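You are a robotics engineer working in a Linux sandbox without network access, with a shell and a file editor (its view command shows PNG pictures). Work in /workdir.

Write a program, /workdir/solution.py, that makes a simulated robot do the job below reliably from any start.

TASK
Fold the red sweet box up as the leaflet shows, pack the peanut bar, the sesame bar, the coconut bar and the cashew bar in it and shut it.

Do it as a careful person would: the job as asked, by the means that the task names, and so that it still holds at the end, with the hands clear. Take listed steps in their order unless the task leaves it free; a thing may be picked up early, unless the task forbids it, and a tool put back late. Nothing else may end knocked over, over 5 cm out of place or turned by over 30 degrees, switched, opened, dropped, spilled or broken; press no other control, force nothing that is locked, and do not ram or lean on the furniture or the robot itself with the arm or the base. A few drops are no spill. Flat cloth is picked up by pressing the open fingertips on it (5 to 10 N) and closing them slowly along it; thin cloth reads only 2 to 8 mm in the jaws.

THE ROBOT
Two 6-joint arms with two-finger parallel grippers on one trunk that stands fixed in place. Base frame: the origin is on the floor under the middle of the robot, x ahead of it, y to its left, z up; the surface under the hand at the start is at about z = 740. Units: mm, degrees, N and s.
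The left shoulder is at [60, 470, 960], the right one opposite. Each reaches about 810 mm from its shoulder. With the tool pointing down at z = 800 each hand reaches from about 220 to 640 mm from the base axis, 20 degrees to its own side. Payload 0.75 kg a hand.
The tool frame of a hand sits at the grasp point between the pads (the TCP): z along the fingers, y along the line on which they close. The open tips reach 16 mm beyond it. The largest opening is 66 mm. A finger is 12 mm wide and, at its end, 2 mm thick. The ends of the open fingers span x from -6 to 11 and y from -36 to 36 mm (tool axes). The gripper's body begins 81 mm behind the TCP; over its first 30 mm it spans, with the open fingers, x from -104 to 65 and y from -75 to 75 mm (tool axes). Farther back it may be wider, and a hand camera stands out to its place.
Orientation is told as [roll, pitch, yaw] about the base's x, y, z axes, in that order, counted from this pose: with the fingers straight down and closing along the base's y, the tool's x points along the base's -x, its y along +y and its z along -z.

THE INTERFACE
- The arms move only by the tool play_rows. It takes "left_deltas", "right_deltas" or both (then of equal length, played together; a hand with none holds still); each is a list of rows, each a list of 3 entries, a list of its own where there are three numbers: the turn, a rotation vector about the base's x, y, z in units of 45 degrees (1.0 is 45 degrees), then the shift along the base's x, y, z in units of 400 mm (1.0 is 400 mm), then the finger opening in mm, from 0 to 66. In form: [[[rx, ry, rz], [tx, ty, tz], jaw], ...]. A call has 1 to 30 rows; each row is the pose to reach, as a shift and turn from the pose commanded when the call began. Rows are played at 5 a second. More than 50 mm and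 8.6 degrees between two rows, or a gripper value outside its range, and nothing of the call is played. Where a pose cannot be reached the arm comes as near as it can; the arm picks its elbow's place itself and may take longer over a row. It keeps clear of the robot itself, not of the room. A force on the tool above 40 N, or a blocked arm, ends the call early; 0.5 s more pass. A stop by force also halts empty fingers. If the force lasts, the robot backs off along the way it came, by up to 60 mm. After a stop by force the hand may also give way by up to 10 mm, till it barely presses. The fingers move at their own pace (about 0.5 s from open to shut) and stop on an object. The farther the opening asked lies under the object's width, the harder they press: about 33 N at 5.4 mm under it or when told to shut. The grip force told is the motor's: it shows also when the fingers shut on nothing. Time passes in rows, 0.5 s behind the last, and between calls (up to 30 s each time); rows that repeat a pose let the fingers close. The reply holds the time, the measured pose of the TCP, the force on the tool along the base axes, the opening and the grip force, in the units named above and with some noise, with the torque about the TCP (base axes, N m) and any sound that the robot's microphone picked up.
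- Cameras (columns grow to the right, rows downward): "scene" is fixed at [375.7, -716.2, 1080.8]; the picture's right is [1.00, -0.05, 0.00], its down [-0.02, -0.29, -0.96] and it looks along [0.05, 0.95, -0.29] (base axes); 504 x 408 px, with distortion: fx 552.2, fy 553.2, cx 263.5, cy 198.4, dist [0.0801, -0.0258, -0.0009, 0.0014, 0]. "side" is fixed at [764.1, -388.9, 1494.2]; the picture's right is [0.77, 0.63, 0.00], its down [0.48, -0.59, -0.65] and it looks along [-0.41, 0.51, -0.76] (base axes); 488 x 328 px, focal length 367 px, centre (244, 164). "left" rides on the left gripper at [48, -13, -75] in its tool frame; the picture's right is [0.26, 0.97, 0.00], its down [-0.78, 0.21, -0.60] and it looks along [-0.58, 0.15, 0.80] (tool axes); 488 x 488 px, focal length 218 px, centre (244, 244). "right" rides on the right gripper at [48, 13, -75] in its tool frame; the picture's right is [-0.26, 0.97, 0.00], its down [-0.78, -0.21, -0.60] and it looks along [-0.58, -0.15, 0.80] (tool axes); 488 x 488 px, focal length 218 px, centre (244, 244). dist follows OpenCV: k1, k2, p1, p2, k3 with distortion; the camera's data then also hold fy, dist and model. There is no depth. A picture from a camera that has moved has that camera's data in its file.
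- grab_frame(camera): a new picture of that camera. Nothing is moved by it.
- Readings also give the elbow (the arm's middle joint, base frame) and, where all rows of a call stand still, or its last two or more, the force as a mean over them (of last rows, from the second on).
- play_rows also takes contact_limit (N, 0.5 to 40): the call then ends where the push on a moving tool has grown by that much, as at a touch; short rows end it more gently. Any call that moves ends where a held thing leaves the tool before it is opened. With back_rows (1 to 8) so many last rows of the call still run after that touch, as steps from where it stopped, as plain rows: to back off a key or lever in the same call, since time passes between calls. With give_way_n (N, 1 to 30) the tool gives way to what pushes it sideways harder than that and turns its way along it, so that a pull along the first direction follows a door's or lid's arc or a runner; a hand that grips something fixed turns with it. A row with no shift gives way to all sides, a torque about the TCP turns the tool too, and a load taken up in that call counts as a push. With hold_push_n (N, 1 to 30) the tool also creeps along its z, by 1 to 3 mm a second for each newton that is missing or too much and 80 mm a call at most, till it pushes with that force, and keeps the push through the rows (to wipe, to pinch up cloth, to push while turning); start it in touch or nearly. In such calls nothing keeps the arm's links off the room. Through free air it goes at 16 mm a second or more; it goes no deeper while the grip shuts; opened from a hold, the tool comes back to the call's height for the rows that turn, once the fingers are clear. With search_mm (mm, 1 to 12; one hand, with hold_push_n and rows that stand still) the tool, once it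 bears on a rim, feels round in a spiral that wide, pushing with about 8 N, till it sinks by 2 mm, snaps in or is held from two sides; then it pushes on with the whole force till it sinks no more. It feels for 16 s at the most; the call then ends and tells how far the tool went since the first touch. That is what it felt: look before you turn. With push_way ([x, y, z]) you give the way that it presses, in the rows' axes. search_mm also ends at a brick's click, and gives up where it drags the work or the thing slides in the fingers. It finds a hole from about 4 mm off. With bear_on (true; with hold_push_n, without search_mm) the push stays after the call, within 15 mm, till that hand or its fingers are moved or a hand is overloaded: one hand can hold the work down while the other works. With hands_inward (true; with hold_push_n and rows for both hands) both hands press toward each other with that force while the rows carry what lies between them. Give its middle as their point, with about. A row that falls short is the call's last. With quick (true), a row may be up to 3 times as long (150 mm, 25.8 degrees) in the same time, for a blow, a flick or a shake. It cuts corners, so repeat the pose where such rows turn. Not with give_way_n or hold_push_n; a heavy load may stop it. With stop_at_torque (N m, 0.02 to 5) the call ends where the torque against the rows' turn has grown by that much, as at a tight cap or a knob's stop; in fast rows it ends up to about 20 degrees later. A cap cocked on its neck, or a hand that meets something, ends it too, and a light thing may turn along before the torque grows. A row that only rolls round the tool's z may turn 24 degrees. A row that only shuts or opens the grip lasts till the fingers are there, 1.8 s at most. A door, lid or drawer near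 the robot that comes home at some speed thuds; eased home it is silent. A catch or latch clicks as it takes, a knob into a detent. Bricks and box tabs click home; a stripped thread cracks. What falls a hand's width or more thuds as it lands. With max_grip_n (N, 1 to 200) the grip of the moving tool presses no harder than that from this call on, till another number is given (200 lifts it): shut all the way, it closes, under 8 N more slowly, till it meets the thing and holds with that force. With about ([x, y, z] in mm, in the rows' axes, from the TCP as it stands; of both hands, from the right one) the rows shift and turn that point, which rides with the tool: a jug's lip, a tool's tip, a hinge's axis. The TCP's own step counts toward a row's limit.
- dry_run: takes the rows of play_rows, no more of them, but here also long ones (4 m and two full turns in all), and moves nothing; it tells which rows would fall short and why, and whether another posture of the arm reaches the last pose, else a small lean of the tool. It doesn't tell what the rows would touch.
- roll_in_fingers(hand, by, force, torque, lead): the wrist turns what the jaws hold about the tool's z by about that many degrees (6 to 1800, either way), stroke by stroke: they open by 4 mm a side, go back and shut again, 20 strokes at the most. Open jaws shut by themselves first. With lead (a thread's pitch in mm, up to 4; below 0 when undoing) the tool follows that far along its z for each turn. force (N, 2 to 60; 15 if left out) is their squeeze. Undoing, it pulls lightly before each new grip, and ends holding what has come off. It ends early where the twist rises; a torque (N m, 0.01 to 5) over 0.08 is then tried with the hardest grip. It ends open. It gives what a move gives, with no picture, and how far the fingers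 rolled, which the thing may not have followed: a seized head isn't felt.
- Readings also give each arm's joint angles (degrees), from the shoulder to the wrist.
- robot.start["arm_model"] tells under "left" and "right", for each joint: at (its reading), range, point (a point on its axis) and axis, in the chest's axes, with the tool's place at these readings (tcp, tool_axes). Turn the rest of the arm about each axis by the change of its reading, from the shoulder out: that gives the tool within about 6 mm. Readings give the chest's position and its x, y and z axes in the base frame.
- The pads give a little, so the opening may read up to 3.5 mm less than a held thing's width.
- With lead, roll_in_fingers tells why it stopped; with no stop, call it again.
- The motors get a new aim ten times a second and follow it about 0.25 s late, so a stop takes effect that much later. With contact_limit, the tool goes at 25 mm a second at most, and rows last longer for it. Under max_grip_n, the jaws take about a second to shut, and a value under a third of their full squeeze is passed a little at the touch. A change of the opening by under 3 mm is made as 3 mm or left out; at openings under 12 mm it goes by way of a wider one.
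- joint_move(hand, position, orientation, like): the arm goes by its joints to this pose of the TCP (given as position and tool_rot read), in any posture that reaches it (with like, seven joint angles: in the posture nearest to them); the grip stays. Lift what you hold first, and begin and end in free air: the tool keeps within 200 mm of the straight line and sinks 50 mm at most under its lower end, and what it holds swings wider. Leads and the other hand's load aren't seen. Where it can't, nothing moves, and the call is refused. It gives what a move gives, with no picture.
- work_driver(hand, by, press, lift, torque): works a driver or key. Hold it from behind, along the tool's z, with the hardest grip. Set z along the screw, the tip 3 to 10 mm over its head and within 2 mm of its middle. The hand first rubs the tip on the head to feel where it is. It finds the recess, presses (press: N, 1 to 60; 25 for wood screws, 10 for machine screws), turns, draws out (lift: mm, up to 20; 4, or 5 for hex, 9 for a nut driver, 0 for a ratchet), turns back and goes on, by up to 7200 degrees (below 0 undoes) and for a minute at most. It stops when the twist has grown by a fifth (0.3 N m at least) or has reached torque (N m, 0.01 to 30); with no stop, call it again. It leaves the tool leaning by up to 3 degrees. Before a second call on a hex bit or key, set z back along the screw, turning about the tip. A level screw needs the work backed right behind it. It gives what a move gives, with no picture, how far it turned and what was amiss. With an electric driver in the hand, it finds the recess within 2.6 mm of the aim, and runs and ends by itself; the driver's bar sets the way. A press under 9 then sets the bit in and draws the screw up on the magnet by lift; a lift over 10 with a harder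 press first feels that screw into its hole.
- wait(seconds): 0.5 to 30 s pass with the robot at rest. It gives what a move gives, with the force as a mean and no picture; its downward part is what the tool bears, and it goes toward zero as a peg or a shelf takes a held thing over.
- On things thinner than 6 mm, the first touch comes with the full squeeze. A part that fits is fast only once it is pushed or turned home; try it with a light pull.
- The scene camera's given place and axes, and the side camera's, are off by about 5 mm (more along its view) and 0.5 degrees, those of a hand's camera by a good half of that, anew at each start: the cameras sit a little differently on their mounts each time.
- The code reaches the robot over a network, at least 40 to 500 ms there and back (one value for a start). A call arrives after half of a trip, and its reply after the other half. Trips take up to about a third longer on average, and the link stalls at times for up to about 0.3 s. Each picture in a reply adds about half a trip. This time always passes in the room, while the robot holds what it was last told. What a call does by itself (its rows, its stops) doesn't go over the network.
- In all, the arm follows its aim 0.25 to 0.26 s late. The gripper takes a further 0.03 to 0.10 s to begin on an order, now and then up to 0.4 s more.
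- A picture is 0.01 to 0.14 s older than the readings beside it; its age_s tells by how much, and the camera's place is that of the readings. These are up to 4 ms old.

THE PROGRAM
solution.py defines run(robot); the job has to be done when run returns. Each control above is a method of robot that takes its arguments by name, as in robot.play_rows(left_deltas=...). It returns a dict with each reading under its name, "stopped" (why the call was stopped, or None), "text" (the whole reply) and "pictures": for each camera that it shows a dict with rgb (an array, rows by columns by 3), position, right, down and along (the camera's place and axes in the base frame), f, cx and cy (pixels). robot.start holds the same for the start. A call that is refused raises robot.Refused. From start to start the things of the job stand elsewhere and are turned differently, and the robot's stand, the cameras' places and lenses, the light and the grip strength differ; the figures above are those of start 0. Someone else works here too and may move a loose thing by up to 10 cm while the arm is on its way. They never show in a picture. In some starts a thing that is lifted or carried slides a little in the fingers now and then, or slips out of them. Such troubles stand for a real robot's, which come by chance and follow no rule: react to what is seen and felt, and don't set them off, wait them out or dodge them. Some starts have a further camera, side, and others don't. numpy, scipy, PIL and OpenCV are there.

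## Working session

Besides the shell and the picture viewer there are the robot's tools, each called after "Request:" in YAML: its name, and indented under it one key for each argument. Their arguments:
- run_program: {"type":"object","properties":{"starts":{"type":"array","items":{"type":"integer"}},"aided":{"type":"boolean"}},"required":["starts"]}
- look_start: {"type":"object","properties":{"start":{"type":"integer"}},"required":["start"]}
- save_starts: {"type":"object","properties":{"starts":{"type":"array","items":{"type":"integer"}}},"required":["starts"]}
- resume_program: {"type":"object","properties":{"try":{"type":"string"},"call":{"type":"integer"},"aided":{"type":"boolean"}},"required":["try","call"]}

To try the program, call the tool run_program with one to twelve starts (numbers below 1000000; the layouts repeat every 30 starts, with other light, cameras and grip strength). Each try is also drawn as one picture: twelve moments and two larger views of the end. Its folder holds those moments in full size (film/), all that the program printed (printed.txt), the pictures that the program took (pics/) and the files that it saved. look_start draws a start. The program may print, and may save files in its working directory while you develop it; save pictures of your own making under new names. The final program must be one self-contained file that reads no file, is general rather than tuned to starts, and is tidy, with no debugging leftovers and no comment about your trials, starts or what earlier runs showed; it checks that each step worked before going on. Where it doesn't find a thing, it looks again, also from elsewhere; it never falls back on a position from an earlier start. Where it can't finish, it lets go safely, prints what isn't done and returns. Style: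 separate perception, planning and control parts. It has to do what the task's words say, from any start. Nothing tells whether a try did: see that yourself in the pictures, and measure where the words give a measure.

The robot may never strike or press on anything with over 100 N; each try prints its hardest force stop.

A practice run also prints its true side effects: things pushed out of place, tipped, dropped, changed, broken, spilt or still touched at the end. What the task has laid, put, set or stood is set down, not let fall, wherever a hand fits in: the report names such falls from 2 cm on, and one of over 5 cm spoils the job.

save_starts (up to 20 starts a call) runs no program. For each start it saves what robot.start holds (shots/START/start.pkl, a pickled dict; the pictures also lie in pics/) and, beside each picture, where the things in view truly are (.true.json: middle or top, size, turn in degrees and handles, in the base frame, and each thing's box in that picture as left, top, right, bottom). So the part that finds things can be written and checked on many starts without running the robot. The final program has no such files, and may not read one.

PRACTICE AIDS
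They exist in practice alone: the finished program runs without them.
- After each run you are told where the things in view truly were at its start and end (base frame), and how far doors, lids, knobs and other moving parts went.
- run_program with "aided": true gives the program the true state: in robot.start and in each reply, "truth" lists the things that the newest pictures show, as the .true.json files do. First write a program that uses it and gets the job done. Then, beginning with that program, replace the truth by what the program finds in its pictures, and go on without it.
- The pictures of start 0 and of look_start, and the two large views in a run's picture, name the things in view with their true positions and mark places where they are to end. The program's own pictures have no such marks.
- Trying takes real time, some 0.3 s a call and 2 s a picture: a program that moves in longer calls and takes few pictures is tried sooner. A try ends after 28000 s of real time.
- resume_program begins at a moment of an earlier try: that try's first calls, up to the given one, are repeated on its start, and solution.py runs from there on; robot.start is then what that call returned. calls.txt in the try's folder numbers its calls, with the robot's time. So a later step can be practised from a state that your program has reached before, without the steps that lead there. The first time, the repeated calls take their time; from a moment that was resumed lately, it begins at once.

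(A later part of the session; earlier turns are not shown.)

Request:
run_program:
  starts: [32,33,35,36,37,40,41,43,44,49,54,58]
  aided: true

```text
start 32: the program ran to its end; ended at 1488 s after 676 calls; force stops 0; side effects: none; picture: runs/056_start32/film.png
truly, at the start (base frame, mm): red sweet box middle [380.0, -21.0, 741.0], turned -91.0 degrees; peanut bar middle [338.0, 253.0, 748.0], turned -105.0 degrees; red sweet box inside top [381.0, -21.0, 743.0], turned -91.0 degrees; sesame bar middle [489.0, 209.0, 748.0], turned 85.0 degrees; coconut bar middle [281.0, -263.0, 748.0], turned 62.0 degrees; cashew bar middle [376.0, -287.0, 748.0], turned 52.0 degrees; red sweet box left front ear middle [298.0, 103.0, 741.0], turned to -0.0 degrees (shut 90.0, open 0.0); red sweet box left side middle [383.0, 101.0, 741.0], turned to 0.0 degrees (shut 90.0, open 0.0); red sweet box left back ear middle [465.0, 98.0, 741.0], turned to 0.0 degrees (shut 90.0, open 0.0); red sweet box front wall middle [296.0, -19.0, 741.0], turned to -0.0 degrees (shut 90.0, open 0.0); red sweet box wall top middle [273.0, -19.0, 741.0], turned to -0.0 degrees (shut 90.0, open 0.0); red sweet box inner wall middle [249.0, -18.0, 741.0], turned to 0.0 degrees (shut 90.0, open 0.0); red sweet box back wall middle [463.0, -24.0, 741.0], turned to -0.0 degrees (shut 90.0, open 0.0); red sweet box left lid wing middle [546.0, 86.0, 741.0], turned to 0.0 degrees (shut 90.0, open 0.0); red sweet box right front ear middle [292.0, -141.0, 741.0], turned to -0.0 degrees (shut 90.0, open 0.0); red sweet box right side middle [377.0, -144.0, 741.0], turned to 0.0 degrees (shut 90.0, open 0.0)
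truly, at the end (base frame, mm): red sweet box middle [346.0, 4.0, 741.0], turned -177.0 degrees; peanut bar middle [415.0, 6.0, 751.0], turned -87.0 degrees; red sweet box inside top [346.0, 3.0, 743.0], turned -177.0 degrees; sesame bar middle [281.0, 1.0, 751.0], turned 92.0 degrees; cashew bar middle [327.0, 3.0, 751.0], turned 93.0 degrees; red sweet box wall top middle [343.0, 64.0, 783.0], turned to 88.9 degrees (shut 90.0, open 0.0); red sweet box front wall middle [342.0, 67.0, 762.0], turned to 89.3 degrees (shut 90.0, open 0.0); red sweet box back wall middle [349.0, -59.0, 762.0], turned to 87.1 degrees (shut 90.0, open 0.0); red sweet box inner wall middle [343.0, 60.0, 763.0], turned to 90.2 degrees (shut 90.0, open 0.0); red sweet box lid flap middle [343.0, 55.0, 761.0], turned to 84.2 degrees (shut 90.0, open 0.0); red sweet box left front ear middle [419.0, 68.0, 762.0], turned to 89.5 degrees (shut 90.0, open 0.0); red sweet box right front ear middle [267.0, 59.0, 762.0], turned to 89.5 degrees (shut 90.0, open 0.0); red sweet box left back ear middle [427.0, -51.0, 762.0], turned to 89.3 degrees (shut 90.0, open 0.0); red sweet box lid middle [346.0, -3.0, 780.0], turned to 95.2 degrees (shut 90.0, open 0.0); white dumpling middle [320.0, 412.0, 759.0], turned -51.0 degrees; white dumpling middle [378.0, 414.0, 759.0], turned 52.0 degrees
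truly, parts that move: red sweet box left front ear turns from 90 (shut) to 0 (open) degrees: -0 at the start, -34 to 135.8 on the way, 89.5 at the end; red sweet box left side turns from 90 (shut) to 0 (open) degrees: 0 at the start, 0 to 147.9 on the way, 89.5 at the end; red sweet box left back ear turns from 90 (shut) to 0 (open) degrees: 0 at the start, -33.9 to 135.6 on the way, 89.3 at the end; red sweet box front wall turns from 90 (shut) to 0 (open) degrees: -0 at the start, -0.1 to 90.7 on the way, 89.3 at the end; red sweet box wall top turns from 90 (shut) to 0 (open) degrees: -0 at the start, -0 to 94 on the way, 88.9 at the end; red sweet box inner wall turns from 90 (shut) to 0 (open) degrees: 0 at the start, 0 to 128.6 on the way, 90.2 at the end; red sweet box back wall turns from 90 (shut) to 0 (open) degrees: -0 at the start, -0.1 to 90.7 on the way, 87.1 at the end; red sweet box left lid wing turns from 90 (shut) to 0 (open) degrees: 0 at the start, -0.3 to 166.4 on the way, 94.2 at the end

start 33: the program ran to its end; ended at 1476 s after 678 calls; force stops 0; side effects: none; picture: runs/056_start33/film.png
truly, at the start (base frame, mm): red sweet box middle [359.0, 85.0, 741.0], turned -92.0 degrees; peanut bar middle [429.0, 305.0, 748.0], turned -80.0 degrees; red sweet box inside top [361.0, 85.0, 743.0], turned -92.0 degrees; sesame bar middle [528.0, 328.0, 748.0], turned 161.0 degrees; coconut bar middle [351.0, -112.0, 748.0], turned 160.0 degrees; cashew bar middle [455.0, -186.0, 748.0], turned 124.0 degrees; red sweet box left side middle [364.0, 207.0, 741.0], turned to 0.0 degrees (shut 90.0, open 0.0); red sweet box left back ear middle [447.0, 203.0, 741.0], turned to 0.0 degrees (shut 90.0, open 0.0); red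 sweet box right side middle [354.0, -37.0, 741.0], turned to 0.0 degrees (shut 90.0, open 0.0); red sweet box left front ear middle [279.0, 210.0, 741.0], turned to -0.0 degrees (shut 90.0, open 0.0); red sweet box right front ear middle [269.0, -33.0, 741.0], turned to -0.0 degrees (shut 90.0, open 0.0); red sweet box right back ear middle [437.0, -40.0, 741.0], turned to 0.0 degrees (shut 90.0, open 0.0); red sweet box left lid wing middle [527.0, 190.0, 741.0], turned to 0.0 degrees (shut 90.0, open 0.0); red sweet box front wall middle [276.0, 88.0, 741.0], turned to -0.0 degrees (shut 90.0, open 0.0); red sweet box back wall middle [442.0, 81.0, 741.0], turned to -0.0 degrees (shut 90.0, open 0.0); red sweet box right lid wing middle [518.0, -34.0, 741.0], turned to 0.0 degrees (shut 90.0, open 0.0)
truly, at the end (base frame, mm): red sweet box middle [342.0, 4.0, 741.0], turned -5.0 degrees; peanut bar middle [412.0, 1.0, 751.0], turned -91.0 degrees; red sweet box inside top [342.0, 6.0, 743.0], turned -5.0 degrees; sesame bar middle [277.0, 12.0, 751.0], turned 83.0 degrees; coconut bar middle [367.0, 4.0, 751.0], turned 87.0 degrees; cashew bar middle [321.0, 6.0, 751.0], turned 85.0 degrees; red sweet box wall top middle [337.0, -55.0, 783.0], turned to 88.9 degrees (shut 90.0, open 0.0); red sweet box front wall middle [336.0, -59.0, 762.0], turned to 89.2 degrees (shut 90.0, open 0.0); red sweet box back wall middle [347.0, 67.0, 762.0], turned to 87.2 degrees (shut 90.0, open 0.0); red sweet box inner wall middle [337.0, -52.0, 763.0], turned to 90.1 degrees (shut 90.0, open 0.0); red sweet box left back ear middle [269.0, 70.0, 762.0], turned to 89.3 degrees (shut 90.0, open 0.0); red sweet box lid flap middle [337.0, -47.0, 762.0], turned to 84.8 degrees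 (shut 90.0, open 0.0); red sweet box right front ear middle [412.0, -62.0, 762.0], turned to 89.5 degrees (shut 90.0, open 0.0); red sweet box left front ear middle [261.0, -49.0, 762.0], turned to 89.5 degrees (shut 90.0, open 0.0); red sweet box right back ear middle [425.0, 56.0, 762.0], turned to 89.3 degrees (shut 90.0, open 0.0); red sweet box lid middle [342.0, 11.0, 781.0], turned to 94.7 degrees (shut 90.0, open 0.0)
truly, parts that move: red sweet box left side turns from 90 (shut) to 0 (open) degrees: 0 at the start, 0 to 150.1 on the way, 89.5 at the end; red sweet box left back ear turns from 90 (shut) to 0 (open) degrees: 0 at the start, -43 to 136.9 on the way, 89.3 at the end; red sweet box right side turns from 90 (shut) to 0 (open) degrees: 0 at the start, -0.1 to 146.7 on the way, 89.3 at the end; red sweet box left front ear turns from 90 (shut) to 0 (open) degrees: -0 at the start, -43.1 to 135.8 on the way, 89.5 at the end; red sweet box right front ear turns from 90 (shut) to 0 (open) degrees: -0 at the start, -28.7 to 135.5 on the way, 89.5 at the end; red sweet box right back ear turns from 90 (shut) to 0 (open) degrees: 0 at the start, -28.7 to 135.6 on the way, 89.3 at the end; red sweet box left lid wing turns from 90 (shut) to 0 (open) degrees: 0 at the start, -0.4 to 162.4 on the way, 92.2 at the end; red sweet box front wall turns from 90 (shut) to 0 (open) degrees: -0 at the start, -0.1 to 90.7 on the way, 89.2 at the end

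start 35: the program ran to its end; ended at 1488 s after 788 calls; force stops 1, the hardest at 40 N; side effects: none; picture: runs/056_start35/film.png
truly, at the start (base frame, mm): red sweet box middle [342.0, 26.0, 741.0], turned -118.0 degrees; peanut bar middle [287.0, 240.0, 748.0], turned -145.0 degrees; red sweet box inside top [343.0, 25.0, 743.0], turned -118.0 degrees; sesame bar middle [533.0, 224.0, 748.0], turned 130.0 degrees; coconut bar middle [378.0, -285.0, 748.0], turned -30.0 degrees; cashew bar middle [479.0, -199.0, 748.0], turned -173.0 degrees; red sweet box right back ear middle [356.0, -121.0, 741.0], turned to 0.0 degrees (shut 90.0, open 0.0); red sweet box right side middle [284.0, -82.0, 741.0], turned to 0.0 degrees (shut 90.0, open 0.0); red sweet box right lid wing middle [433.0, -151.0, 741.0], turned to 0.0 degrees (shut 90.0, open 0.0); red sweet box back wall middle [415.0, -14.0, 741.0], turned to -0.0 degrees (shut 90.0, open 0.0); red sweet box right front ear middle [209.0, -41.0, 741.0], turned to -0.0 degrees (shut 90.0, open 0.0); red sweet box lid middle [484.0, -51.0, 741.0], turned to -0.0 degrees (shut 90.0, open 0.0); red sweet box left front ear middle [325.0, 174.0, 741.0], turned to -0.0 degrees (shut 90.0, open 0.0); red sweet box front wall middle [269.0, 66.0, 741.0], turned to -0.0 degrees (shut 90.0, open 0.0); red sweet box left side middle [400.0, 133.0, 741.0], turned to 0.0 degrees (shut 90.0, open 0.0); red sweet box wall top middle [248.0, 77.0, 741.0], turned to -0.0 degrees (shut 90.0, open 0.0)
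truly, at the end (base frame, mm): red sweet box middle [335.0, -3.0, 741.0], turned -6.0 degrees; peanut bar middle [406.0, -3.0, 751.0], turned -91.0 degrees; red sweet box inside top [335.0, -1.0, 743.0], turned -6.0 degrees; sesame bar middle [264.0, 11.0, 751.0], turned 73.0 degrees; coconut bar middle [362.0, -1.0, 751.0], turned -90.0 degrees; cashew bar middle [314.0, -2.0, 751.0], turned -96.0 degrees; red sweet box wall top middle [329.0, -62.0, 783.0], turned to 88.6 degrees (shut 90.0, open 0.0); red sweet box back wall middle [342.0, 60.0, 762.0], turned to 87.1 degrees (shut 90.0, open 0.0); red sweet box front wall middle [329.0, -66.0, 762.0], turned to 89.3 degrees (shut 90.0, open 0.0); red sweet box inner wall middle [330.0, -58.0, 763.0], turned to 90.4 degrees (shut 90.0, open 0.0); red sweet box left back ear middle [263.0, 64.0, 762.0], turned to 89.3 degrees (shut 90.0, open 0.0); red sweet box right front ear middle [405.0, -70.0, 762.0], turned to 89.5 degrees (shut 90.0, open 0.0); red sweet box lid flap middle [330.0, -54.0, 760.0], turned to 83.3 degrees (shut 90.0, open 0.0); red sweet box left front ear middle [254.0, -55.0, 762.0], turned to 89.5 degrees (shut 90.0, open 0.0); red sweet box right back ear middle [419.0, 48.0, 762.0], turned to 89.3 degrees (shut 90.0, open 0.0); red sweet box lid middle [336.0, 4.0, 779.0], turned to 96.1 degrees (shut 90.0, open 0.0)
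truly, parts that move: red sweet box right back ear turns from 90 (shut) to 0 (open) degrees: 0 at the start, -27.3 to 135.8 on the way, 89.3 at the end; red sweet box right side turns from 90 (shut) to 0 (open) degrees: 0 at the start, -0.6 to 145.8 on the way, 89.7 at the end; red sweet box right lid wing turns from 90 (shut) to 0 (open) degrees: 0 at the start, -0.1 to 160.1 on the way, 93.7 at the end; red sweet box back wall turns from 90 (shut) to 0 (open) degrees: -0 at the start, -0.2 to 90.7 on the way, 87.1 at the end; red sweet box right front ear turns from 90 (shut) to 0 (open) degrees: -0 at the start, -27.4 to 135.5 on the way, 89.5 at the end; red sweet box lid turns from 90 (shut) to 0 (open) degrees: -0 at the start, -0 to 96.1 on the way, 96.1 at the end; red sweet box left front ear turns from 90 (shut) to 0 (open) degrees: -0 at the start, -37.9 to 135.8 on the way, 89.5 at the end; red sweet box front wall turns from 90 (shut) to 0 (open) degrees: -0 at the start, -0.1 to 90.7 on the way, 89.3 at the end

start 36: the program ran to its end; ended at 1402 s after 725 calls; force stops 0; side effects: none; picture: runs/056_start36/film.png
truly, at the start (base frame, mm): red sweet box middle [346.0, 89.0, 742.0], turned -118.0 degrees; peanut bar middle [360.0, 399.0, 748.0], turned 79.0 degrees; red sweet box inside top [348.0, 88.0, 743.0], turned -118.0 degrees; sesame bar middle [237.0, 364.0, 748.0], turned 91.0 degrees; coconut bar middle [307.0, -167.0, 748.0], turned 125.0 degrees; cashew bar middle [420.0, -109.0, 751.0], turned 132.0 degrees; red sweet box right side middle [290.0, -20.0, 742.0], turned to -0.0 degrees (shut 90.0, open 0.0); red sweet box right back ear middle [363.0, -58.0, 742.0], turned to 0.0 degrees (shut 90.0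, open 0.0); red sweet box right front ear middle [215.0, 20.0, 742.0], turned to -0.0 degrees (shut 90.0, open 0.0); red sweet box back wall middle [420.0, 50.0, 742.0], turned to 0.0 degrees (shut 90.0, open 0.0); red sweet box front wall middle [272.0, 127.0, 742.0], turned to 0.0 degrees (shut 90.0, open 0.0); red sweet box right lid wing middle [440.0, -86.0, 741.0], turned to -0.0 degrees (shut 90.0, open 0.0); red sweet box wall top middle [251.0, 138.0, 742.0], turned to 0.0 degrees (shut 90.0, open 0.0); red sweet box inner wall middle [230.0, 149.0, 742.0], turned to 0.0 degrees (shut 90.0, open 0.0); red sweet box left front ear middle [327.0, 236.0, 741.0], turned to 0.0 degrees (shut 90.0, open 0.0); red sweet box left side middle [403.0, 197.0, 741.0], turned to 0.0 degrees (shut 90.0, open 0.0)
truly, at the end (base frame, mm): red sweet box middle [343.0, 5.0, 741.0], turned -7.0 degrees; peanut bar middle [413.0, 2.0, 751.0], turned 87.0 degrees; red sweet box inside top [343.0, 6.0, 743.0], turned -7.0 degrees; sesame bar middle [277.0, 16.0, 751.0], turned 80.0 degrees; coconut bar middle [371.0, 9.0, 751.0], turned 88.0 degrees; cashew bar middle [323.0, 8.0, 751.0], turned 83.0 degrees; red sweet box wall top middle [336.0, -54.0, 783.0], turned to 88.8 degrees (shut 90.0, open 0.0); red sweet box front wall middle [335.0, -58.0, 762.0], turned to 89.3 degrees (shut 90.0, open 0.0); red sweet box back wall middle [350.0, 68.0, 762.0], turned to 87.1 degrees (shut 90.0, open 0.0); red sweet box inner wall middle [336.0, -51.0, 763.0], turned to 90.2 degrees (shut 90.0, open 0.0); red sweet box left back ear middle [272.0, 73.0, 762.0], turned to 89.3 degrees (shut 90.0, open 0.0); red sweet box lid flap middle [337.0, -46.0, 762.0], turned to 84.4 degrees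 (shut 90.0, open 0.0); red sweet box left front ear middle [260.0, -45.0, 762.0], turned to 89.5 degrees (shut 90.0, open 0.0); red sweet box right back ear middle [427.0, 55.0, 762.0], turned to 89.3 degrees (shut 90.0, open 0.0); red sweet box lid middle [343.0, 12.0, 780.0], turned to 95.0 degrees (shut 90.0, open 0.0); red sweet box left lid wing middle [248.0, 21.0, 765.0], turned to 94.7 degrees (shut 90.0, open 0.0)
truly, parts that move: red sweet box right side turns from 90 (shut) to 0 (open) degrees: -0 at the start, -0.3 to 145.7 on the way, 89.5 at the end; red sweet box right back ear turns from 90 (shut) to 0 (open) degrees: 0 at the start, -26.9 to 135.7 on the way, 89.3 at the end; red sweet box right front ear turns from 90 (shut) to 0 (open) degrees: -0 at the start, -27 to 135.6 on the way, 89.5 at the end; red sweet box back wall turns from 90 (shut) to 0 (open) degrees: 0 at the start, -0.2 to 90.7 on the way, 87.1 at the end; red sweet box front wall turns from 90 (shut) to 0 (open) degrees: 0 at the start, -0.1 to 90.8 on the way, 89.3 at the end; red sweet box right lid wing turns from 90 (shut) to 0 (open) degrees: -0 at the start, -0.2 to 159.6 on the way, 93.4 at the end; red sweet box wall top turns from 90 (shut) to 0 (open) degrees: 0 at the start, 0 to 93.7 on the way, 88.8 at the end; red sweet box inner wall turns from 90 (shut) to 0 (open) degrees: 0 at the start, 0 to 127.8 on the way, 90.2 at the end

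start 37: the program ran to its end; ended at 1454 s after 759 calls; force stops 0; side effects: none; picture: runs/056_start37/film.png
truly, at the start (base frame, mm): red sweet box middle [363.0, 121.0, 742.0], turned -109.0 degrees; peanut bar middle [457.0, 369.0, 748.0], turned 82.0 degrees; red sweet box inside top [364.0, 121.0, 743.0], turned -109.0 degrees; sesame bar middle [279.0, 307.0, 748.0], turned -139.0 degrees; coconut bar middle [277.0, -192.0, 748.0], turned -19.0 degrees; cashew bar middle [454.0, -88.0, 748.0], turned -159.0 degrees; red sweet box left front ear middle [321.0, 264.0, 742.0], turned to -0.0 degrees (shut 90.0, open 0.0); red sweet box left side middle [401.0, 237.0, 742.0], turned to -0.0 degrees (shut 90.0, open 0.0); red sweet box right side middle [324.0, 5.0, 742.0], turned to -0.0 degrees (shut 90.0, open 0.0); red sweet box right front ear middle [243.0, 33.0, 742.0], turned to -0.0 degrees (shut 90.0, open 0.0); red sweet box right back ear middle [402.0, -20.0, 742.0], turned to 0.0 degrees (shut 90.0, open 0.0); red sweet box left back ear middle [480.0, 211.0, 742.0], turned to 0.0 degrees (shut 90.0, open 0.0); red sweet box front wall middle [284.0, 148.0, 742.0], turned to -0.1 degrees (shut 90.0, open 0.0); red sweet box wall top middle [261.0, 155.0, 742.0], turned to 0.0 degrees (shut 90.0, open 0.0); red sweet box inner wall middle [239.0, 163.0, 742.0], turned to 0.0 degrees (shut 90.0, open 0.0); red sweet box back wall middle [442.0, 95.0, 742.0], turned to -0.0 degrees (shut 90.0, open 0.0)
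truly, at the end (base frame, mm): red sweet box middle [341.0, 3.0, 741.0], turned -6.0 degrees; peanut bar middle [407.0, -2.0, 751.0], turned 87.0 degrees; red sweet box inside top [341.0, 4.0, 743.0], turned -6.0 degrees; sesame bar middle [273.0, 13.0, 751.0], turned -100.0 degrees; coconut bar middle [367.0, 5.0, 751.0], turned -93.0 degrees; cashew bar middle [321.0, 9.0, 751.0], turned -97.0 degrees; red sweet box wall top middle [335.0, -57.0, 783.0], turned to 88.9 degrees (shut 90.0, open 0.0); red sweet box front wall middle [334.0, -60.0, 762.0], turned to 89.2 degrees (shut 90.0, open 0.0); red sweet box back wall middle [347.0, 66.0, 762.0], turned to 87.1 degrees (shut 90.0, open 0.0); red sweet box inner wall middle [335.0, -53.0, 763.0], turned to 90.1 degrees (shut 90.0, open 0.0); red sweet box left back ear middle [269.0, 70.0, 762.0], turned to 89.3 degrees (shut 90.0, open 0.0); red sweet box lid flap middle [336.0, -48.0, 763.0], turned to 84.7 degrees (shut 90.0, open 0.0); red sweet box right front ear middle [410.0, -64.0, 762.0], turned to 89.5 degrees (shut 90.0, open 0.0); red sweet box left front ear middle [259.0, -49.0, 762.0], turned to 89.5 degrees (shut 90.0, open 0.0); red sweet box right back ear middle [425.0, 54.0, 762.0], turned to 89.3 degrees (shut 90.0, open 0.0); red sweet box lid middle [342.0, 10.0, 781.0], turned to 94.7 degrees (shut 90.0, open 0.0)
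truly, parts that move: red sweet box left front ear turns from 90 (shut) to 0 (open) degrees: -0 at the start, -26.7 to 136.3 on the way, 89.5 at the end; red sweet box left side turns from 90 (shut) to 0 (open) degrees: -0 at the start, -0.4 to 145.5 on the way, 89.4 at the end; red sweet box right side turns from 90 (shut) to 0 (open) degrees: -0 at the start, -0.1 to 146.6 on the way, 89.4 at the end; red sweet box right front ear turns from 90 (shut) to 0 (open) degrees: -0 at the start, -28.1 to 135.4 on the way, 89.5 at the end; red sweet box right back ear turns from 90 (shut) to 0 (open) degrees: 0 at the start, -28.1 to 135.3 on the way, 89.3 at the end; red sweet box left back ear turns from 90 (shut) to 0 (open) degrees: 0 at the start, -26.7 to 136.1 on the way, 89.3 at the end; red sweet box front wall turns from 90 (shut) to 0 (open) degrees: -0.1 at the start, -0.1 to 90.7 on the way, 89.2 at the end; red sweet box wall top turns from 90 (shut) to 0 (open) degrees: 0 at the start, 0 to 94 on the way, 88.9 at the end

start 40: the program ran to its end; ended at 1729 s after 897 calls; force stops 4, the hardest at 48 N; side effects: none; picture: runs/056_start40/film.png
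truly, at the start (base frame, mm): red sweet box middle [439.0, -52.0, 742.0], turned 24.0 degrees; peanut bar middle [255.0, 286.0, 748.0], turned -76.0 degrees; red sweet box inside top [438.0, -51.0, 743.0], turned 24.0 degrees; sesame bar middle [358.0, 290.0, 748.0], turned -111.0 degrees; coconut bar middle [302.0, -238.0, 748.0], turned -32.0 degrees; cashew bar middle [592.0, -232.0, 748.0], turned -11.0 degrees; red sweet box left front ear middle [362.0, -179.0, 742.0], turned to -0.0 degrees (shut 90.0, open 0.0); red sweet box left side middle [327.0, -102.0, 742.0], turned to -0.0 degrees (shut 90.0, open 0.0); red sweet box front wall middle [473.0, -128.0, 742.0], turned to -0.0 degrees (shut 90.0, open 0.0); red sweet box wall top middle [483.0, -150.0, 742.0], turned to 0.0 degrees (shut 90.0, open 0.0); red sweet box inner wall middle [492.0, -171.0, 742.0], turned to 0.0 degrees (shut 90.0, open 0.0); red sweet box lid flap middle [343.0, 162.0, 742.0], turned to -0.0 degrees (shut 90.0, open 0.0); red sweet box lid middle [373.0, 95.0, 742.0], turned to 0.0 degrees (shut 90.0, open 0.0); red sweet box left lid wing middle [270.0, 52.0, 742.0], turned to 0.0 degrees (shut 90.0, open 0.0); red sweet box left back ear middle [294.0, -26.0, 742.0], turned to 0.0 degrees (shut 90.0, open 0.0); red sweet box back wall middle [405.0, 24.0, 742.0], turned to -0.0 degrees (shut 90.0, open 0.0)
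truly, at the end (base frame, mm): red sweet box middle [341.0, 6.0, 741.0], turned -172.0 degrees; peanut bar middle [413.0, 11.0, 751.0], turned -77.0 degrees; red sweet box inside top [341.0, 4.0, 743.0], turned -172.0 degrees; sesame bar middle [275.0, -6.0, 751.0], turned 97.0 degrees; coconut bar middle [365.0, 5.0, 751.0], turned -83.0 degrees; cashew bar middle [321.0, 0.0, 751.0], turned 98.0 degrees; red sweet box wall top middle [333.0, 65.0, 783.0], turned to 89.3 degrees (shut 90.0, open 0.0); red sweet box front wall middle [333.0, 68.0, 762.0], turned to 89.2 degrees (shut 90.0, open 0.0); red sweet box back wall middle [349.0, -57.0, 762.0], turned to 87.1 degrees (shut 90.0, open 0.0); red sweet box inner wall middle [334.0, 61.0, 763.0], turned to 89.7 degrees (shut 90.0, open 0.0); red sweet box right back ear middle [271.0, -64.0, 762.0], turned to 89.3 degrees (shut 90.0, open 0.0); red sweet box lid flap middle [334.0, 56.0, 763.0], turned to 84.7 degrees (shut 90.0, open 0.0); red sweet box left front ear middle [409.0, 75.0, 762.0], turned to 89.5 degrees (shut 90.0, open 0.0); red sweet box right front ear middle [258.0, 55.0, 762.0], turned to 89.5 degrees (shut 90.0, open 0.0); red sweet box left back ear middle [426.0, -43.0, 762.0], turned to 89.3 degrees (shut 90.0, open 0.0); red sweet box lid middle [342.0, -1.0, 781.0], turned to 94.7 degrees (shut 90.0, open 0.0)
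truly, parts that move: red sweet box left front ear turns from 90 (shut) to 0 (open) degrees: -0 at the start, -37.8 to 136.3 on the way, 89.5 at the end; red sweet box left side turns from 90 (shut) to 0 (open) degrees: -0 at the start, -0 to 148.8 on the way, 89.4 at the end; red sweet box front wall turns from 90 (shut) to 0 (open) degrees: -0 at the start, -0.1 to 90.7 on the way, 89.2 at the end; red sweet box wall top turns from 90 (shut) to 0 (open) degrees: 0 at the start, 0 to 93.7 on the way, 89.3 at the end; red sweet box inner wall turns from 90 (shut) to 0 (open) degrees: 0 at the start, 0 to 131.8 on the way, 89.7 at the end; red sweet box lid flap turns from 90 (shut) to 0 (open) degrees: -0 at the start, -19 to 105.2 on the way, 84.7 at the end; red sweet box lid turns from 90 (shut) to 0 (open) degrees: 0 at the start, -0.1 to 94.7 on the way, 94.7 at the end; red sweet box left lid wing turns from 90 (shut) to 0 (open) degrees: 0 at the start, -0.3 to 161.9 on the way, 95.5 at the end

start 41: the program ran to its end; ended at 1814 s after 819 calls; force stops 0; side effects: none; picture: runs/056_start41/film.png
truly, at the start (base frame, mm): red sweet box middle [350.0, 56.0, 741.0], turned -112.0 degrees; peanut bar middle [228.0, 425.0, 748.0], turned -170.0 degrees; red sweet box inside top [352.0, 55.0, 743.0], turned -112.0 degrees; sesame bar middle [326.0, 358.0, 748.0], turned 85.0 degrees; coconut bar middle [252.0, -176.0, 748.0], turned 35.0 degrees; cashew bar middle [500.0, -181.0, 748.0], turned 161.0 degrees; red sweet box right back ear middle [381.0, -88.0, 741.0], turned to 0.0 degrees (shut 90.0, open 0.0); red sweet box right side middle [304.0, -57.0, 741.0], turned to 0.0 degrees (shut 90.0, open 0.0); red sweet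 box right lid wing middle [460.0, -110.0, 741.0], turned to 0.0 degrees (shut 90.0, open 0.0); red sweet box back wall middle [427.0, 25.0, 741.0], turned to -0.0 degrees (shut 90.0, open 0.0); red sweet box right front ear middle [226.0, -25.0, 741.0], turned to -0.0 degrees (shut 90.0, open 0.0); red sweet box left front ear middle [318.0, 201.0, 741.0], turned to -0.0 degrees (shut 90.0, open 0.0); red sweet box left side middle [396.0, 169.0, 741.0], turned to 0.0 degrees (shut 90.0, open 0.0); red sweet box lid middle [500.0, -5.0, 741.0], turned to -0.0 degrees (shut 90.0, open 0.0); red sweet box front wall middle [273.0, 88.0, 741.0], turned to -0.0 degrees (shut 90.0, open 0.0); red sweet box wall top middle [251.0, 97.0, 741.0], turned to -0.0 degrees (shut 90.0, open 0.0)
truly, at the end (base frame, mm): red sweet box middle [341.0, 3.0, 741.0], turned -8.0 degrees; peanut bar middle [228.0, 425.0, 748.0], turned -170.0 degrees; red sweet box inside top [341.0, 5.0, 743.0], turned -8.0 degrees; sesame bar middle [326.0, 358.0, 748.0], turned 85.0 degrees; coconut bar middle [260.0, -203.0, 748.0], turned -30.0 degrees; cashew bar middle [501.0, -194.0, 748.0], turned -120.0 degrees; red sweet box lid flap middle [366.0, 177.0, 861.0], turned to 58.2 degrees (shut 90.0, open 0.0); red sweet box lid middle [361.0, 139.0, 806.0], turned to 7.1 degrees (shut 90.0, open 0.0); red sweet box left lid wing middle [265.0, 145.0, 818.0], turned to 94.4 degrees (shut 90.0, open 0.0); red sweet box wall top middle [332.0, -56.0, 783.0], turned to 88.2 degrees (shut 90.0, open 0.0); red sweet box front wall middle [332.0, -59.0, 762.0], turned to 89.2 degrees (shut 90.0, open 0.0); red sweet box inner wall middle [333.0, -52.0, 763.0], turned to 90.8 degrees (shut 90.0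, open 0.0); red sweet box right front ear middle [408.0, -67.0, 762.0], turned to 89.5 degrees (shut 90.0, open 0.0); red sweet box right lid wing middle [455.0, 117.0, 818.0], turned to 94.5 degrees (shut 90.0, open 0.0); red sweet box left front ear middle [257.0, -44.0, 762.0], turned to 89.5 degrees (shut 90.0, open 0.0); red sweet box back wall middle [352.0, 82.0, 754.0], turned to 36.5 degrees (shut 90.0, open 0.0)
truly, parts that move: red sweet box right back ear turns from 90 (shut) to 0 (open) degrees: 0 at the start, -24.5 to 135.7 on the way, 83.6 at the end; red sweet box right side turns from 90 (shut) to 0 (open) degrees: 0 at the start, 0 to 144.7 on the way, 88.9 at the end; red sweet box right lid wing turns from 90 (shut) to 0 (open) degrees: 0 at the start, -0.1 to 164 on the way, 94.5 at the end; red sweet box back wall turns from 90 (shut) to 0 (open) degrees: -0 at the start, -0.1 to 85 on the way, 36.5 at the end; red sweet box right front ear turns from 90 (shut) to 0 (open) degrees: -0 at the start, -24.5 to 136 on the way, 89.5 at the end; red sweet box left front ear turns from 90 (shut) to 0 (open) degrees: -0 at the start, -26.5 to 135.4 on the way, 89.5 at the end; red sweet box left side turns from 90 (shut) to 0 (open) degrees: 0 at the start, 0 to 145.5 on the way, 89.7 at the end; red sweet box lid turns from 90 (shut) to 0 (open) degrees: -0 at the start, -0 to 17 on the way, 7.1 at the end

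start 43: the program ran to its end; ended at 1554 s after 804 calls; force stops 0; side effects: none; picture: runs/056_start43/film.png
truly, at the start (base frame, mm): red sweet box middle [322.0, 28.0, 741.0], turned -119.0 degrees; peanut bar middle [273.0, 272.0, 748.0], turned -132.0 degrees; red sweet box inside top [324.0, 27.0, 743.0], turned -119.0 degrees; sesame bar middle [438.0, 254.0, 748.0], turned 137.0 degrees; coconut bar middle [405.0, -242.0, 748.0], turned 150.0 degrees; cashew bar middle [490.0, -215.0, 748.0], turned -82.0 degrees; red sweet box right back ear middle [334.0, -119.0, 741.0], turned to 0.0 degrees (shut 90.0, open 0.0); red sweet box right side middle [262.0, -78.0, 741.0], turned to 0.0 degrees (shut 90.0, open 0.0); red sweet box right lid wing middle [410.0, -150.0, 741.0], turned to 0.0 degrees (shut 90.0, open 0.0); red sweet box back wall middle [395.0, -13.0, 741.0], turned to -0.0 degrees (shut 90.0, open 0.0); red sweet box lid middle [463.0, -51.0, 741.0], turned to -0.0 degrees (shut 90.0, open 0.0); red sweet box left front ear middle [308.0, 176.0, 741.0], turned to -0.0 degrees (shut 90.0, open 0.0); red sweet box left side middle [382.0, 135.0, 741.0], turned to 0.0 degrees (shut 90.0, open 0.0); red sweet box right front ear middle [188.0, -37.0, 741.0], turned to -0.0 degrees (shut 90.0, open 0.0); red sweet box front wall middle [250.0, 69.0, 741.0], turned to -0.0 degrees (shut 90.0, open 0.0); red sweet box lid flap middle [527.0, -87.0, 741.0], turned to 0.0 degrees (shut 90.0, open 0.0)
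truly, at the end (base frame, mm): red sweet box middle [345.0, -7.0, 741.0], turned -5.0 degrees; peanut bar middle [413.0, -8.0, 751.0], turned -94.0 degrees; red sweet box inside top [345.0, -6.0, 743.0], turned -5.0 degrees; sesame bar middle [281.0, 1.0, 751.0], turned 84.0 degrees; coconut bar middle [371.0, -9.0, 751.0], turned 86.0 degrees; cashew bar middle [326.0, 0.0, 751.0], turned -95.0 degrees; red sweet box wall top middle [340.0, -67.0, 783.0], turned to 90.3 degrees (shut 90.0, open 0.0); red sweet box front wall middle [340.0, -70.0, 762.0], turned to 89.2 degrees (shut 90.0, open 0.0); red sweet box back wall middle [350.0, 56.0, 762.0], turned to 87.0 degrees (shut 90.0, open 0.0); red sweet box inner wall middle [340.0, -63.0, 762.0], turned to 88.7 degrees (shut 90.0, open 0.0); red sweet box lid flap middle [341.0, -58.0, 764.0], turned to 85.5 degrees (shut 90.0, open 0.0); red sweet box left back ear middle [271.0, 58.0, 762.0], turned to 89.3 degrees (shut 90.0, open 0.0); red sweet box right front ear middle [416.0, -73.0, 762.0], turned to 89.5 degrees (shut 90.0, open 0.0); red sweet box left front ear middle [264.0, -60.0, 762.0], turned to 89.5 degrees (shut 90.0, open 0.0); red sweet box right back ear middle [428.0, 46.0, 762.0], turned to 89.3 degrees (shut 90.0, open 0.0); red sweet box lid middle [345.0, 0.0, 782.0], turned to 93.9 degrees (shut 90.0, open 0.0)
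truly, parts that move: red sweet box right back ear turns from 90 (shut) to 0 (open) degrees: 0 at the start, -26.9 to 136.4 on the way, 89.3 at the end; red sweet box right side turns from 90 (shut) to 0 (open) degrees: 0 at the start, 0 to 145.6 on the way, 89.2 at the end; red sweet box right lid wing turns from 90 (shut) to 0 (open) degrees: 0 at the start, 0 to 158.8 on the way, 91.5 at the end; red sweet box back wall turns from 90 (shut) to 0 (open) degrees: -0 at the start, -0.2 to 90.7 on the way, 87 at the end; red sweet box lid turns from 90 (shut) to 0 (open) degrees: -0 at the start, -0 to 93.9 on the way, 93.9 at the end; red sweet box left front ear turns from 90 (shut) to 0 (open) degrees: -0 at the start, -38.7 to 135.9 on the way, 89.5 at the end; red sweet box left side turns from 90 (shut) to 0 (open) degrees: 0 at the start, -0.1 to 149 on the way, 89.2 at the end; red sweet box right front ear turns from 90 (shut) to 0 (open) degrees: -0 at the start, -26.9 to 135.9 on the way, 89.5 at the end

start 44: the program ran to its end; ended at 1359 s after 711 calls; force stops 0; side effects: none; picture: runs/056_start44/film.png
truly, at the start (base frame, mm): red sweet box middle [292.0, -32.0, 741.0], turned -82.0 degrees; peanut bar middle [351.0, 216.0, 748.0], turned 150.0 degrees; red sweet box inside top [293.0, -32.0, 743.0], turned -82.0 degrees; sesame bar middle [505.0, 206.0, 748.0], turned 44.0 degrees; coconut bar middle [394.0, -333.0, 748.0], turned -15.0 degrees; cashew bar middle [296.0, -227.0, 748.0], turned -158.0 degrees; red sweet box left side middle [275.0, 89.0, 741.0], turned to 0.0 degrees (shut 90.0, open 0.0); red sweet box left front ear middle [191.0, 77.0, 741.0], turned to 0.0 degrees (shut 90.0, open 0.0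); red sweet box left back ear middle [357.0, 99.0, 741.0], turned to 0.0 degrees (shut 90.0, open 0.0); red sweet box right back ear middle [390.0, -142.0, 741.0], turned to 0.0 degrees (shut 90.0, open 0.0); red sweet box right side middle [308.0, -154.0, 741.0], turned to 0.0 degrees (shut 90.0, open 0.0); red sweet box right lid wing middle [469.0, -121.0, 741.0], turned to 0.0 degrees (shut 90.0, open 0.0); red sweet box front wall middle [209.0, -44.0, 741.0], turned to -0.0 degrees (shut 90.0, open 0.0); red sweet box back wall middle [374.0, -21.0, 741.0], turned to -0.0 degrees (shut 90.0, open 0.0); red sweet box wall top middle [185.0, -47.0, 741.0], turned to -0.0 degrees (shut 90.0, open 0.0); red sweet box left lid wing middle [439.0, 101.0, 741.0], turned to 0.0 degrees (shut 90.0, open 0.0)
truly, at the end (base frame, mm): red sweet box middle [335.0, 1.0, 741.0], turned -174.0 degrees; peanut bar middle [406.0, 11.0, 751.0], turned -80.0 degrees; red sweet box inside top [336.0, -1.0, 743.0], turned -174.0 degrees; sesame bar middle [269.0, -11.0, 751.0], turned 94.0 degrees; coconut bar middle [363.0, 6.0, 751.0], turned -80.0 degrees; cashew bar middle [317.0, -3.0, 751.0], turned 96.0 degrees; red sweet box wall top middle [329.0, 60.0, 783.0], turned to 88.2 degrees (shut 90.0, open 0.0); red sweet box front wall middle [329.0, 63.0, 762.0], turned to 89.2 degrees (shut 90.0, open 0.0); red sweet box back wall middle [342.0, -62.0, 762.0], turned to 87.0 degrees (shut 90.0, open 0.0); red sweet box inner wall middle [330.0, 56.0, 763.0], turned to 90.8 degrees (shut 90.0, open 0.0); red sweet box lid flap middle [330.0, 52.0, 763.0], turned to 85.0 degrees (shut 90.0, open 0.0); red sweet box right back ear middle [264.0, -67.0, 762.0], turned to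 89.3 degrees (shut 90.0, open 0.0); red sweet box left front ear middle [405.0, 68.0, 762.0], turned to 89.5 degrees (shut 90.0, open 0.0); red sweet box right front ear middle [254.0, 52.0, 762.0], turned to 89.5 degrees (shut 90.0, open 0.0); red sweet box left back ear middle [420.0, -50.0, 762.0], turned to 89.3 degrees (shut 90.0, open 0.0); red sweet box lid middle [336.0, -6.0, 781.0], turned to 94.4 degrees (shut 90.0, open 0.0)
truly, parts that move: red sweet box left side turns from 90 (shut) to 0 (open) degrees: 0 at the start, 0 to 146.6 on the way, 89.3 at the end; red sweet box left front ear turns from 90 (shut) to 0 (open) degrees: 0 at the start, -28.2 to 136.3 on the way, 89.5 at the end; red sweet box left back ear turns from 90 (shut) to 0 (open) degrees: 0 at the start, -28.2 to 135 on the way, 89.3 at the end; red sweet box right back ear turns from 90 (shut) to 0 (open) degrees: 0 at the start, -26.7 to 135.8 on the way, 89.3 at the end; red sweet box right side turns from 90 (shut) to 0 (open) degrees: 0 at the start, 0 to 145.6 on the way, 89.3 at the end; red sweet box right lid wing turns from 90 (shut) to 0 (open) degrees: 0 at the start, -0.2 to 161.5 on the way, 92.1 at the end; red sweet box front wall turns from 90 (shut) to 0 (open) degrees: -0 at the start, -0.1 to 90.7 on the way, 89.2 at the end; red sweet box back wall turns from 90 (shut) to 0 (open) degrees: -0 at the start, -0.2 to 90.7 on the way, 87 at the end

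start 49: the program ran to its end; ended at 1358 s after 631 calls; force stops 0; side effects: none; picture: runs/056_start49/film.png
truly, at the start (base frame, mm): red sweet box middle [346.0, 94.0, 741.0], turned -103.0 degrees; peanut bar middle [307.0, 366.0, 748.0], turned -149.0 degrees; red sweet box inside top [348.0, 94.0, 743.0], turned -103.0 degrees; sesame bar middle [524.0, 387.0, 748.0], turned 27.0 degrees; coconut bar middle [266.0, -166.0, 748.0], turned 133.0 degrees; cashew bar middle [385.0, -153.0, 748.0], turned -150.0 degrees; red sweet box left side middle [374.0, 213.0, 741.0], turned to 0.0 degrees (shut 90.0, open 0.0); red sweet box left back ear middle [454.0, 194.0, 741.0], turned to 0.0 degrees (shut 90.0, open 0.0); yellow dumpling middle [386.0, 512.0, 759.0], turned 123.0 degrees; yellow dumpling middle [443.0, 513.0, 759.0], turned 42.0 degrees; red sweet box left front ear middle [291.0, 233.0, 741.0], turned to -0.0 degrees (shut 90.0, open 0.0); white dumpling middle [328.0, 514.0, 759.0], turned 52.0 degrees; white dumpling middle [270.0, 512.0, 759.0], turned -51.0 degrees; red sweet box right side middle [318.0, -24.0, 741.0], turned to 0.0 degrees (shut 90.0, open 0.0); red sweet box left lid wing middle [531.0, 166.0, 741.0], turned to 0.0 degrees (shut 90.0, open 0.0); red sweet box right front ear middle [236.0, -5.0, 741.0], turned to -0.0 degrees (shut 90.0, open 0.0)
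truly, at the end (base frame, mm): red sweet box middle [339.0, -3.0, 741.0], turned -8.0 degrees; peanut bar middle [404.0, -7.0, 751.0], turned -96.0 degrees; red sweet box inside top [339.0, -2.0, 743.0], turned -8.0 degrees; sesame bar middle [276.0, 11.0, 751.0], turned -101.0 degrees; coconut bar middle [365.0, -3.0, 751.0], turned 84.0 degrees; cashew bar middle [320.0, 2.0, 751.0], turned -98.0 degrees; red sweet box wall top middle [331.0, -62.0, 783.0], turned to 88.1 degrees (shut 90.0, open 0.0); red sweet box front wall middle [331.0, -66.0, 762.0], turned to 89.3 degrees (shut 90.0, open 0.0); red sweet box back wall middle [347.0, 60.0, 762.0], turned to 87.0 degrees (shut 90.0, open 0.0); red sweet box inner wall middle [332.0, -58.0, 763.0], turned to 90.9 degrees (shut 90.0, open 0.0); red sweet box lid flap middle [332.0, -54.0, 763.0], turned to 84.9 degrees (shut 90.0, open 0.0); red sweet box left back ear middle [269.0, 66.0, 762.0], turned to 89.3 degrees (shut 90.0, open 0.0); red sweet box right front ear middle [406.0, -72.0, 762.0], turned to 89.5 degrees (shut 90.0, open 0.0); red sweet box left front ear middle [256.0, -52.0, 762.0], turned to 89.5 degrees (shut 90.0, open 0.0); red sweet box right back ear middle [424.0, 45.0, 762.0], turned to 89.3 degrees (shut 90.0, open 0.0); red sweet box lid middle [340.0, 4.0, 781.0], turned to 94.6 degrees (shut 90.0, open 0.0)
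truly, parts that move: red sweet box left side turns from 90 (shut) to 0 (open) degrees: 0 at the start, 0 to 148.3 on the way, 89.6 at the end; red sweet box left back ear turns from 90 (shut) to 0 (open) degrees: 0 at the start, -35.7 to 135.9 on the way, 89.3 at the end; red sweet box left front ear turns from 90 (shut) to 0 (open) degrees: -0 at the start, -35.8 to 135.5 on the way, 89.5 at the end; red sweet box right side turns from 90 (shut) to 0 (open) degrees: 0 at the start, 0 to 146.9 on the way, 89.3 at the end; red sweet box left lid wing turns from 90 (shut) to 0 (open) degrees: 0 at the start, 0 to 162.4 on the way, 92.7 at the end; red sweet box right front ear turns from 90 (shut) to 0 (open) degrees: -0 at the start, -29.8 to 135.6 on the way, 89.5 at the end; red sweet box right back ear turns from 90 (shut) to 0 (open) degrees: 0 at the start, -29.7 to 135.8 on the way, 89.3 at the end; red sweet box right lid wing turns from 90 (shut) to 0 (open) degrees: 0 at the start, -0.3 to 160.9 on the way, 93.1 at the end

start 54: the program ran to its end; ended at 1571 s after 699 calls; force stops 0; side effects: none; picture: runs/056_start54/film.png
truly, at the start (base frame, mm): red sweet box middle [308.0, 132.0, 742.0], turned -124.0 degrees; peanut bar middle [291.0, 320.0, 750.0], turned 14.0 degrees; red sweet box inside top [309.0, 131.0, 743.0], turned -124.0 degrees; sesame bar middle [498.0, 399.0, 748.0], turned -92.0 degrees; coconut bar middle [528.0, -86.0, 748.0], turned -143.0 degrees; cashew bar middle [359.0, -91.0, 750.0], turned -90.0 degrees; red sweet box right lid wing middle [381.0, -52.0, 741.0], turned to -0.0 degrees (shut 90.0, open 0.0); red sweet box right back ear middle [308.0, -15.0, 742.0], turned to 0.0 degrees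 (shut 90.0, open 0.0); red sweet box lid middle [442.0, 42.0, 742.0], turned to -0.0 degrees (shut 90.0, open 0.0); red sweet box back wall middle [377.0, 86.0, 742.0], turned to 0.0 degrees (shut 90.0, open 0.0); red sweet box right side middle [240.0, 31.0, 742.0], turned to -0.0 degrees (shut 90.0, open 0.0); red sweet box lid flap middle [503.0, 1.0, 742.0], turned to -0.0 degrees (shut 90.0, open 0.0); yellow dumpling middle [386.0, 562.0, 759.0], turned 123.0 degrees; red sweet box left lid wing middle [506.0, 134.0, 742.0], turned to 0.0 degrees (shut 90.0, open 0.0); yellow dumpling middle [443.0, 563.0, 759.0], turned 42.0 degrees; white dumpling middle [328.0, 564.0, 759.0], turned 52.0 degrees
truly, at the end (base frame, mm): red sweet box middle [338.0, -2.0, 741.0], turned -6.0 degrees; peanut bar middle [404.0, -6.0, 751.0], turned 87.0 degrees; red sweet box inside top [339.0, -1.0, 743.0], turned -6.0 degrees; sesame bar middle [273.0, 8.0, 751.0], turned -98.0 degrees; coconut bar middle [361.0, -6.0, 751.0], turned -97.0 degrees; cashew bar middle [318.0, 3.0, 751.0], turned -96.0 degrees; red sweet box wall top middle [332.0, -62.0, 783.0], turned to 88.5 degrees (shut 90.0, open 0.0); red sweet box front wall middle [332.0, -65.0, 762.0], turned to 89.2 degrees (shut 90.0, open 0.0); red sweet box back wall middle [345.0, 61.0, 762.0], turned to 87.1 degrees (shut 90.0, open 0.0); red sweet box inner wall middle [332.0, -58.0, 763.0], turned to 90.6 degrees (shut 90.0, open 0.0); red sweet box lid flap middle [333.0, -53.0, 763.0], turned to 85.0 degrees (shut 90.0, open 0.0); red sweet box left back ear middle [267.0, 65.0, 762.0], turned to 89.3 degrees (shut 90.0, open 0.0); red sweet box left front ear middle [256.0, -53.0, 762.0], turned to 89.5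 degrees (shut 90.0, open 0.0); red sweet box right back ear middle [423.0, 48.0, 762.0], turned to 89.3 degrees (shut 90.0, open 0.0); red sweet box lid middle [339.0, 5.0, 781.0], turned to 94.5 degrees (shut 90.0, open 0.0); red sweet box left lid wing middle [243.0, 13.0, 766.0], turned to 92.7 degrees (shut 90.0, open 0.0)
truly, parts that move: red sweet box right lid wing turns from 90 (shut) to 0 (open) degrees: -0 at the start, -0.2 to 166.3 on the way, 97.7 at the end; red sweet box right back ear turns from 90 (shut) to 0 (open) degrees: 0 at the start, -25 to 135.5 on the way, 89.3 at the end; red sweet box lid turns from 90 (shut) to 0 (open) degrees: -0 at the start, -0 to 94.5 on the way, 94.5 at the end; red sweet box back wall turns from 90 (shut) to 0 (open) degrees: 0 at the start, -0.2 to 90.7 on the way, 87.1 at the end; red sweet box right side turns from 90 (shut) to 0 (open) degrees: -0 at the start, -0 to 145 on the way, 89.3 at the end; red sweet box lid flap turns from 90 (shut) to 0 (open) degrees: -0 at the start, -10.9 to 103.8 on the way, 85 at the end; red sweet box left lid wing turns from 90 (shut) to 0 (open) degrees: 0 at the start, 0 to 158.8 on the way, 92.7 at the end; red sweet box left front ear turns from 90 (shut) to 0 (open) degrees: -0 at the start, -33.5 to 136.2 on the way, 89.5 at the end

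start 58: the program ran to its end; ended at 1370 s after 664 calls; force stops 0; side effects: none; picture: runs/056_start58/film.png
truly, at the start (base frame, mm): red sweet box middle [345.0, 121.0, 741.0], turned -85.0 degrees; peanut bar middle [269.0, 333.0, 748.0], turned 171.0 degrees; red sweet box inside top [347.0, 121.0, 743.0], turned -85.0 degrees; sesame bar middle [532.0, 318.0, 748.0], turned -118.0 degrees; coconut bar middle [284.0, -104.0, 748.0], turned 104.0 degrees; cashew bar middle [482.0, -112.0, 748.0], turned 136.0 degrees; red sweet box right side middle [356.0, -1.0, 741.0], turned to 0.0 degrees (shut 90.0, open 0.0); red sweet box right front ear middle [271.0, -9.0, 741.0], turned to -0.0 degrees (shut 90.0, open 0.0); red sweet box right back ear middle [438.0, 7.0, 741.0], turned to 0.0 degrees (shut 90.0, open 0.0); red sweet box front wall middle [262.0, 113.0, 741.0], turned to -0.0 degrees (shut 90.0, open 0.0); red sweet box wall top middle [238.0, 111.0, 741.0], turned to -0.0 degrees (shut 90.0, open 0.0); red sweet box back wall middle [428.0, 128.0, 741.0], turned to -0.0 degrees (shut 90.0, open 0.0); red sweet box right lid wing middle [518.0, 24.0, 741.0], turned to 0.0 degrees (shut 90.0, open 0.0); red sweet box left side middle [334.0, 242.0, 741.0], turned to 0.0 degrees (shut 90.0, open 0.0); red sweet box inner wall middle [215.0, 109.0, 741.0], turned to -0.0 degrees (shut 90.0, open 0.0); red sweet box left back ear middle [416.0, 249.0, 741.0], turned to 0.0 degrees (shut 90.0, open 0.0)
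truly, at the end (base frame, mm): red sweet box middle [336.0, -3.0, 741.0], turned -6.0 degrees; peanut bar middle [406.0, -7.0, 751.0], turned -91.0 degrees; red sweet box inside top [337.0, -2.0, 743.0], turned -6.0 degrees; sesame bar middle [267.0, 6.0, 751.0], turned 81.0 degrees; coconut bar middle [364.0, -2.0, 751.0], turned 88.0 degrees; cashew bar middle [316.0, -2.0, 751.0], turned 83.0 degrees; red sweet box wall top middle [330.0, -63.0, 783.0], turned to 88.7 degrees (shut 90.0, open 0.0); red sweet box front wall middle [330.0, -66.0, 762.0], turned to 89.2 degrees (shut 90.0, open 0.0); red sweet box back wall middle [343.0, 60.0, 762.0], turned to 87.1 degrees (shut 90.0, open 0.0); red sweet box inner wall middle [330.0, -59.0, 763.0], turned to 90.3 degrees (shut 90.0, open 0.0); red sweet box lid flap middle [331.0, -54.0, 763.0], turned to 84.8 degrees (shut 90.0, open 0.0); red sweet box left back ear middle [265.0, 64.0, 762.0], turned to 89.3 degrees (shut 90.0, open 0.0); red sweet box right front ear middle [405.0, -71.0, 762.0], turned to 89.5 degrees (shut 90.0, open 0.0); red sweet box left front ear middle [254.0, -54.0, 762.0], turned to 89.5 degrees (shut 90.0, open 0.0); red sweet box lid middle [337.0, 4.0, 781.0], turned to 94.6 degrees (shut 90.0, open 0.0); red sweet box left lid wing middle [242.0, 12.0, 766.0], turned to 93.9 degrees (shut 90.0, open 0.0)
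truly, parts that move: red sweet box right side turns from 90 (shut) to 0 (open) degrees: 0 at the start, 0 to 154.2 on the way, 89.4 at the end; red sweet box right front ear turns from 90 (shut) to 0 (open) degrees: -0 at the start, -57.9 to 134.6 on the way, 89.5 at the end; red sweet box right back ear turns from 90 (shut) to 0 (open) degrees: 0 at the start, -57.8 to 134.4 on the way, 89.3 at the end; red sweet box front wall turns from 90 (shut) to 0 (open) degrees: -0 at the start, -0.1 to 90.7 on the way, 89.2 at the end; red sweet box wall top turns from 90 (shut) to 0 (open) degrees: -0 at the start, -0 to 93.9 on the way, 88.7 at the end; red sweet box back wall turns from 90 (shut) to 0 (open) degrees: -0 at the start, -0.1 to 90.7 on the way, 87.1 at the end; red sweet box right lid wing turns from 90 (shut) to 0 (open) degrees: 0 at the start, -0.2 to 159.5 on the way, 94.2 at the end; red sweet box left side turns from 90 (shut) to 0 (open) degrees: 0 at the start, 0 to 147.5 on the way, 89.4 at the end
```

```bash
cd /workdir; cp -r src dev/src_v5; cat lg.sh; for s in 32 33 35 36 37 40 41 43 44 49 54 58; do echo "== $s"; tail -4 runs/056_start$s/printed.txt | cut -c1-220; done
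```

```text
#!/bin/bash
# lg.sh run [from-pattern] [to-pattern] : compact log
f=$(ls -d /workdir/runs/$1* | head -1)/out.txt
sed -n "/${2:-.}/,/${3:-^END}/p" $f | sed -E "s/ (${DROP:-lbe|rbe|ls|rs}):[-0-9\/!]+//g; s/ (pean|sesa|coco|cash)![^ ]*//g; s/\[ +/[/g; s/  +/ /g" | cut -c1-${W:-190} | head -${N:-70}
== 32
== 33
== 35
== 36
== 37
== 40
== 41
== 43
== 44
== 49
== 54
== 58
```

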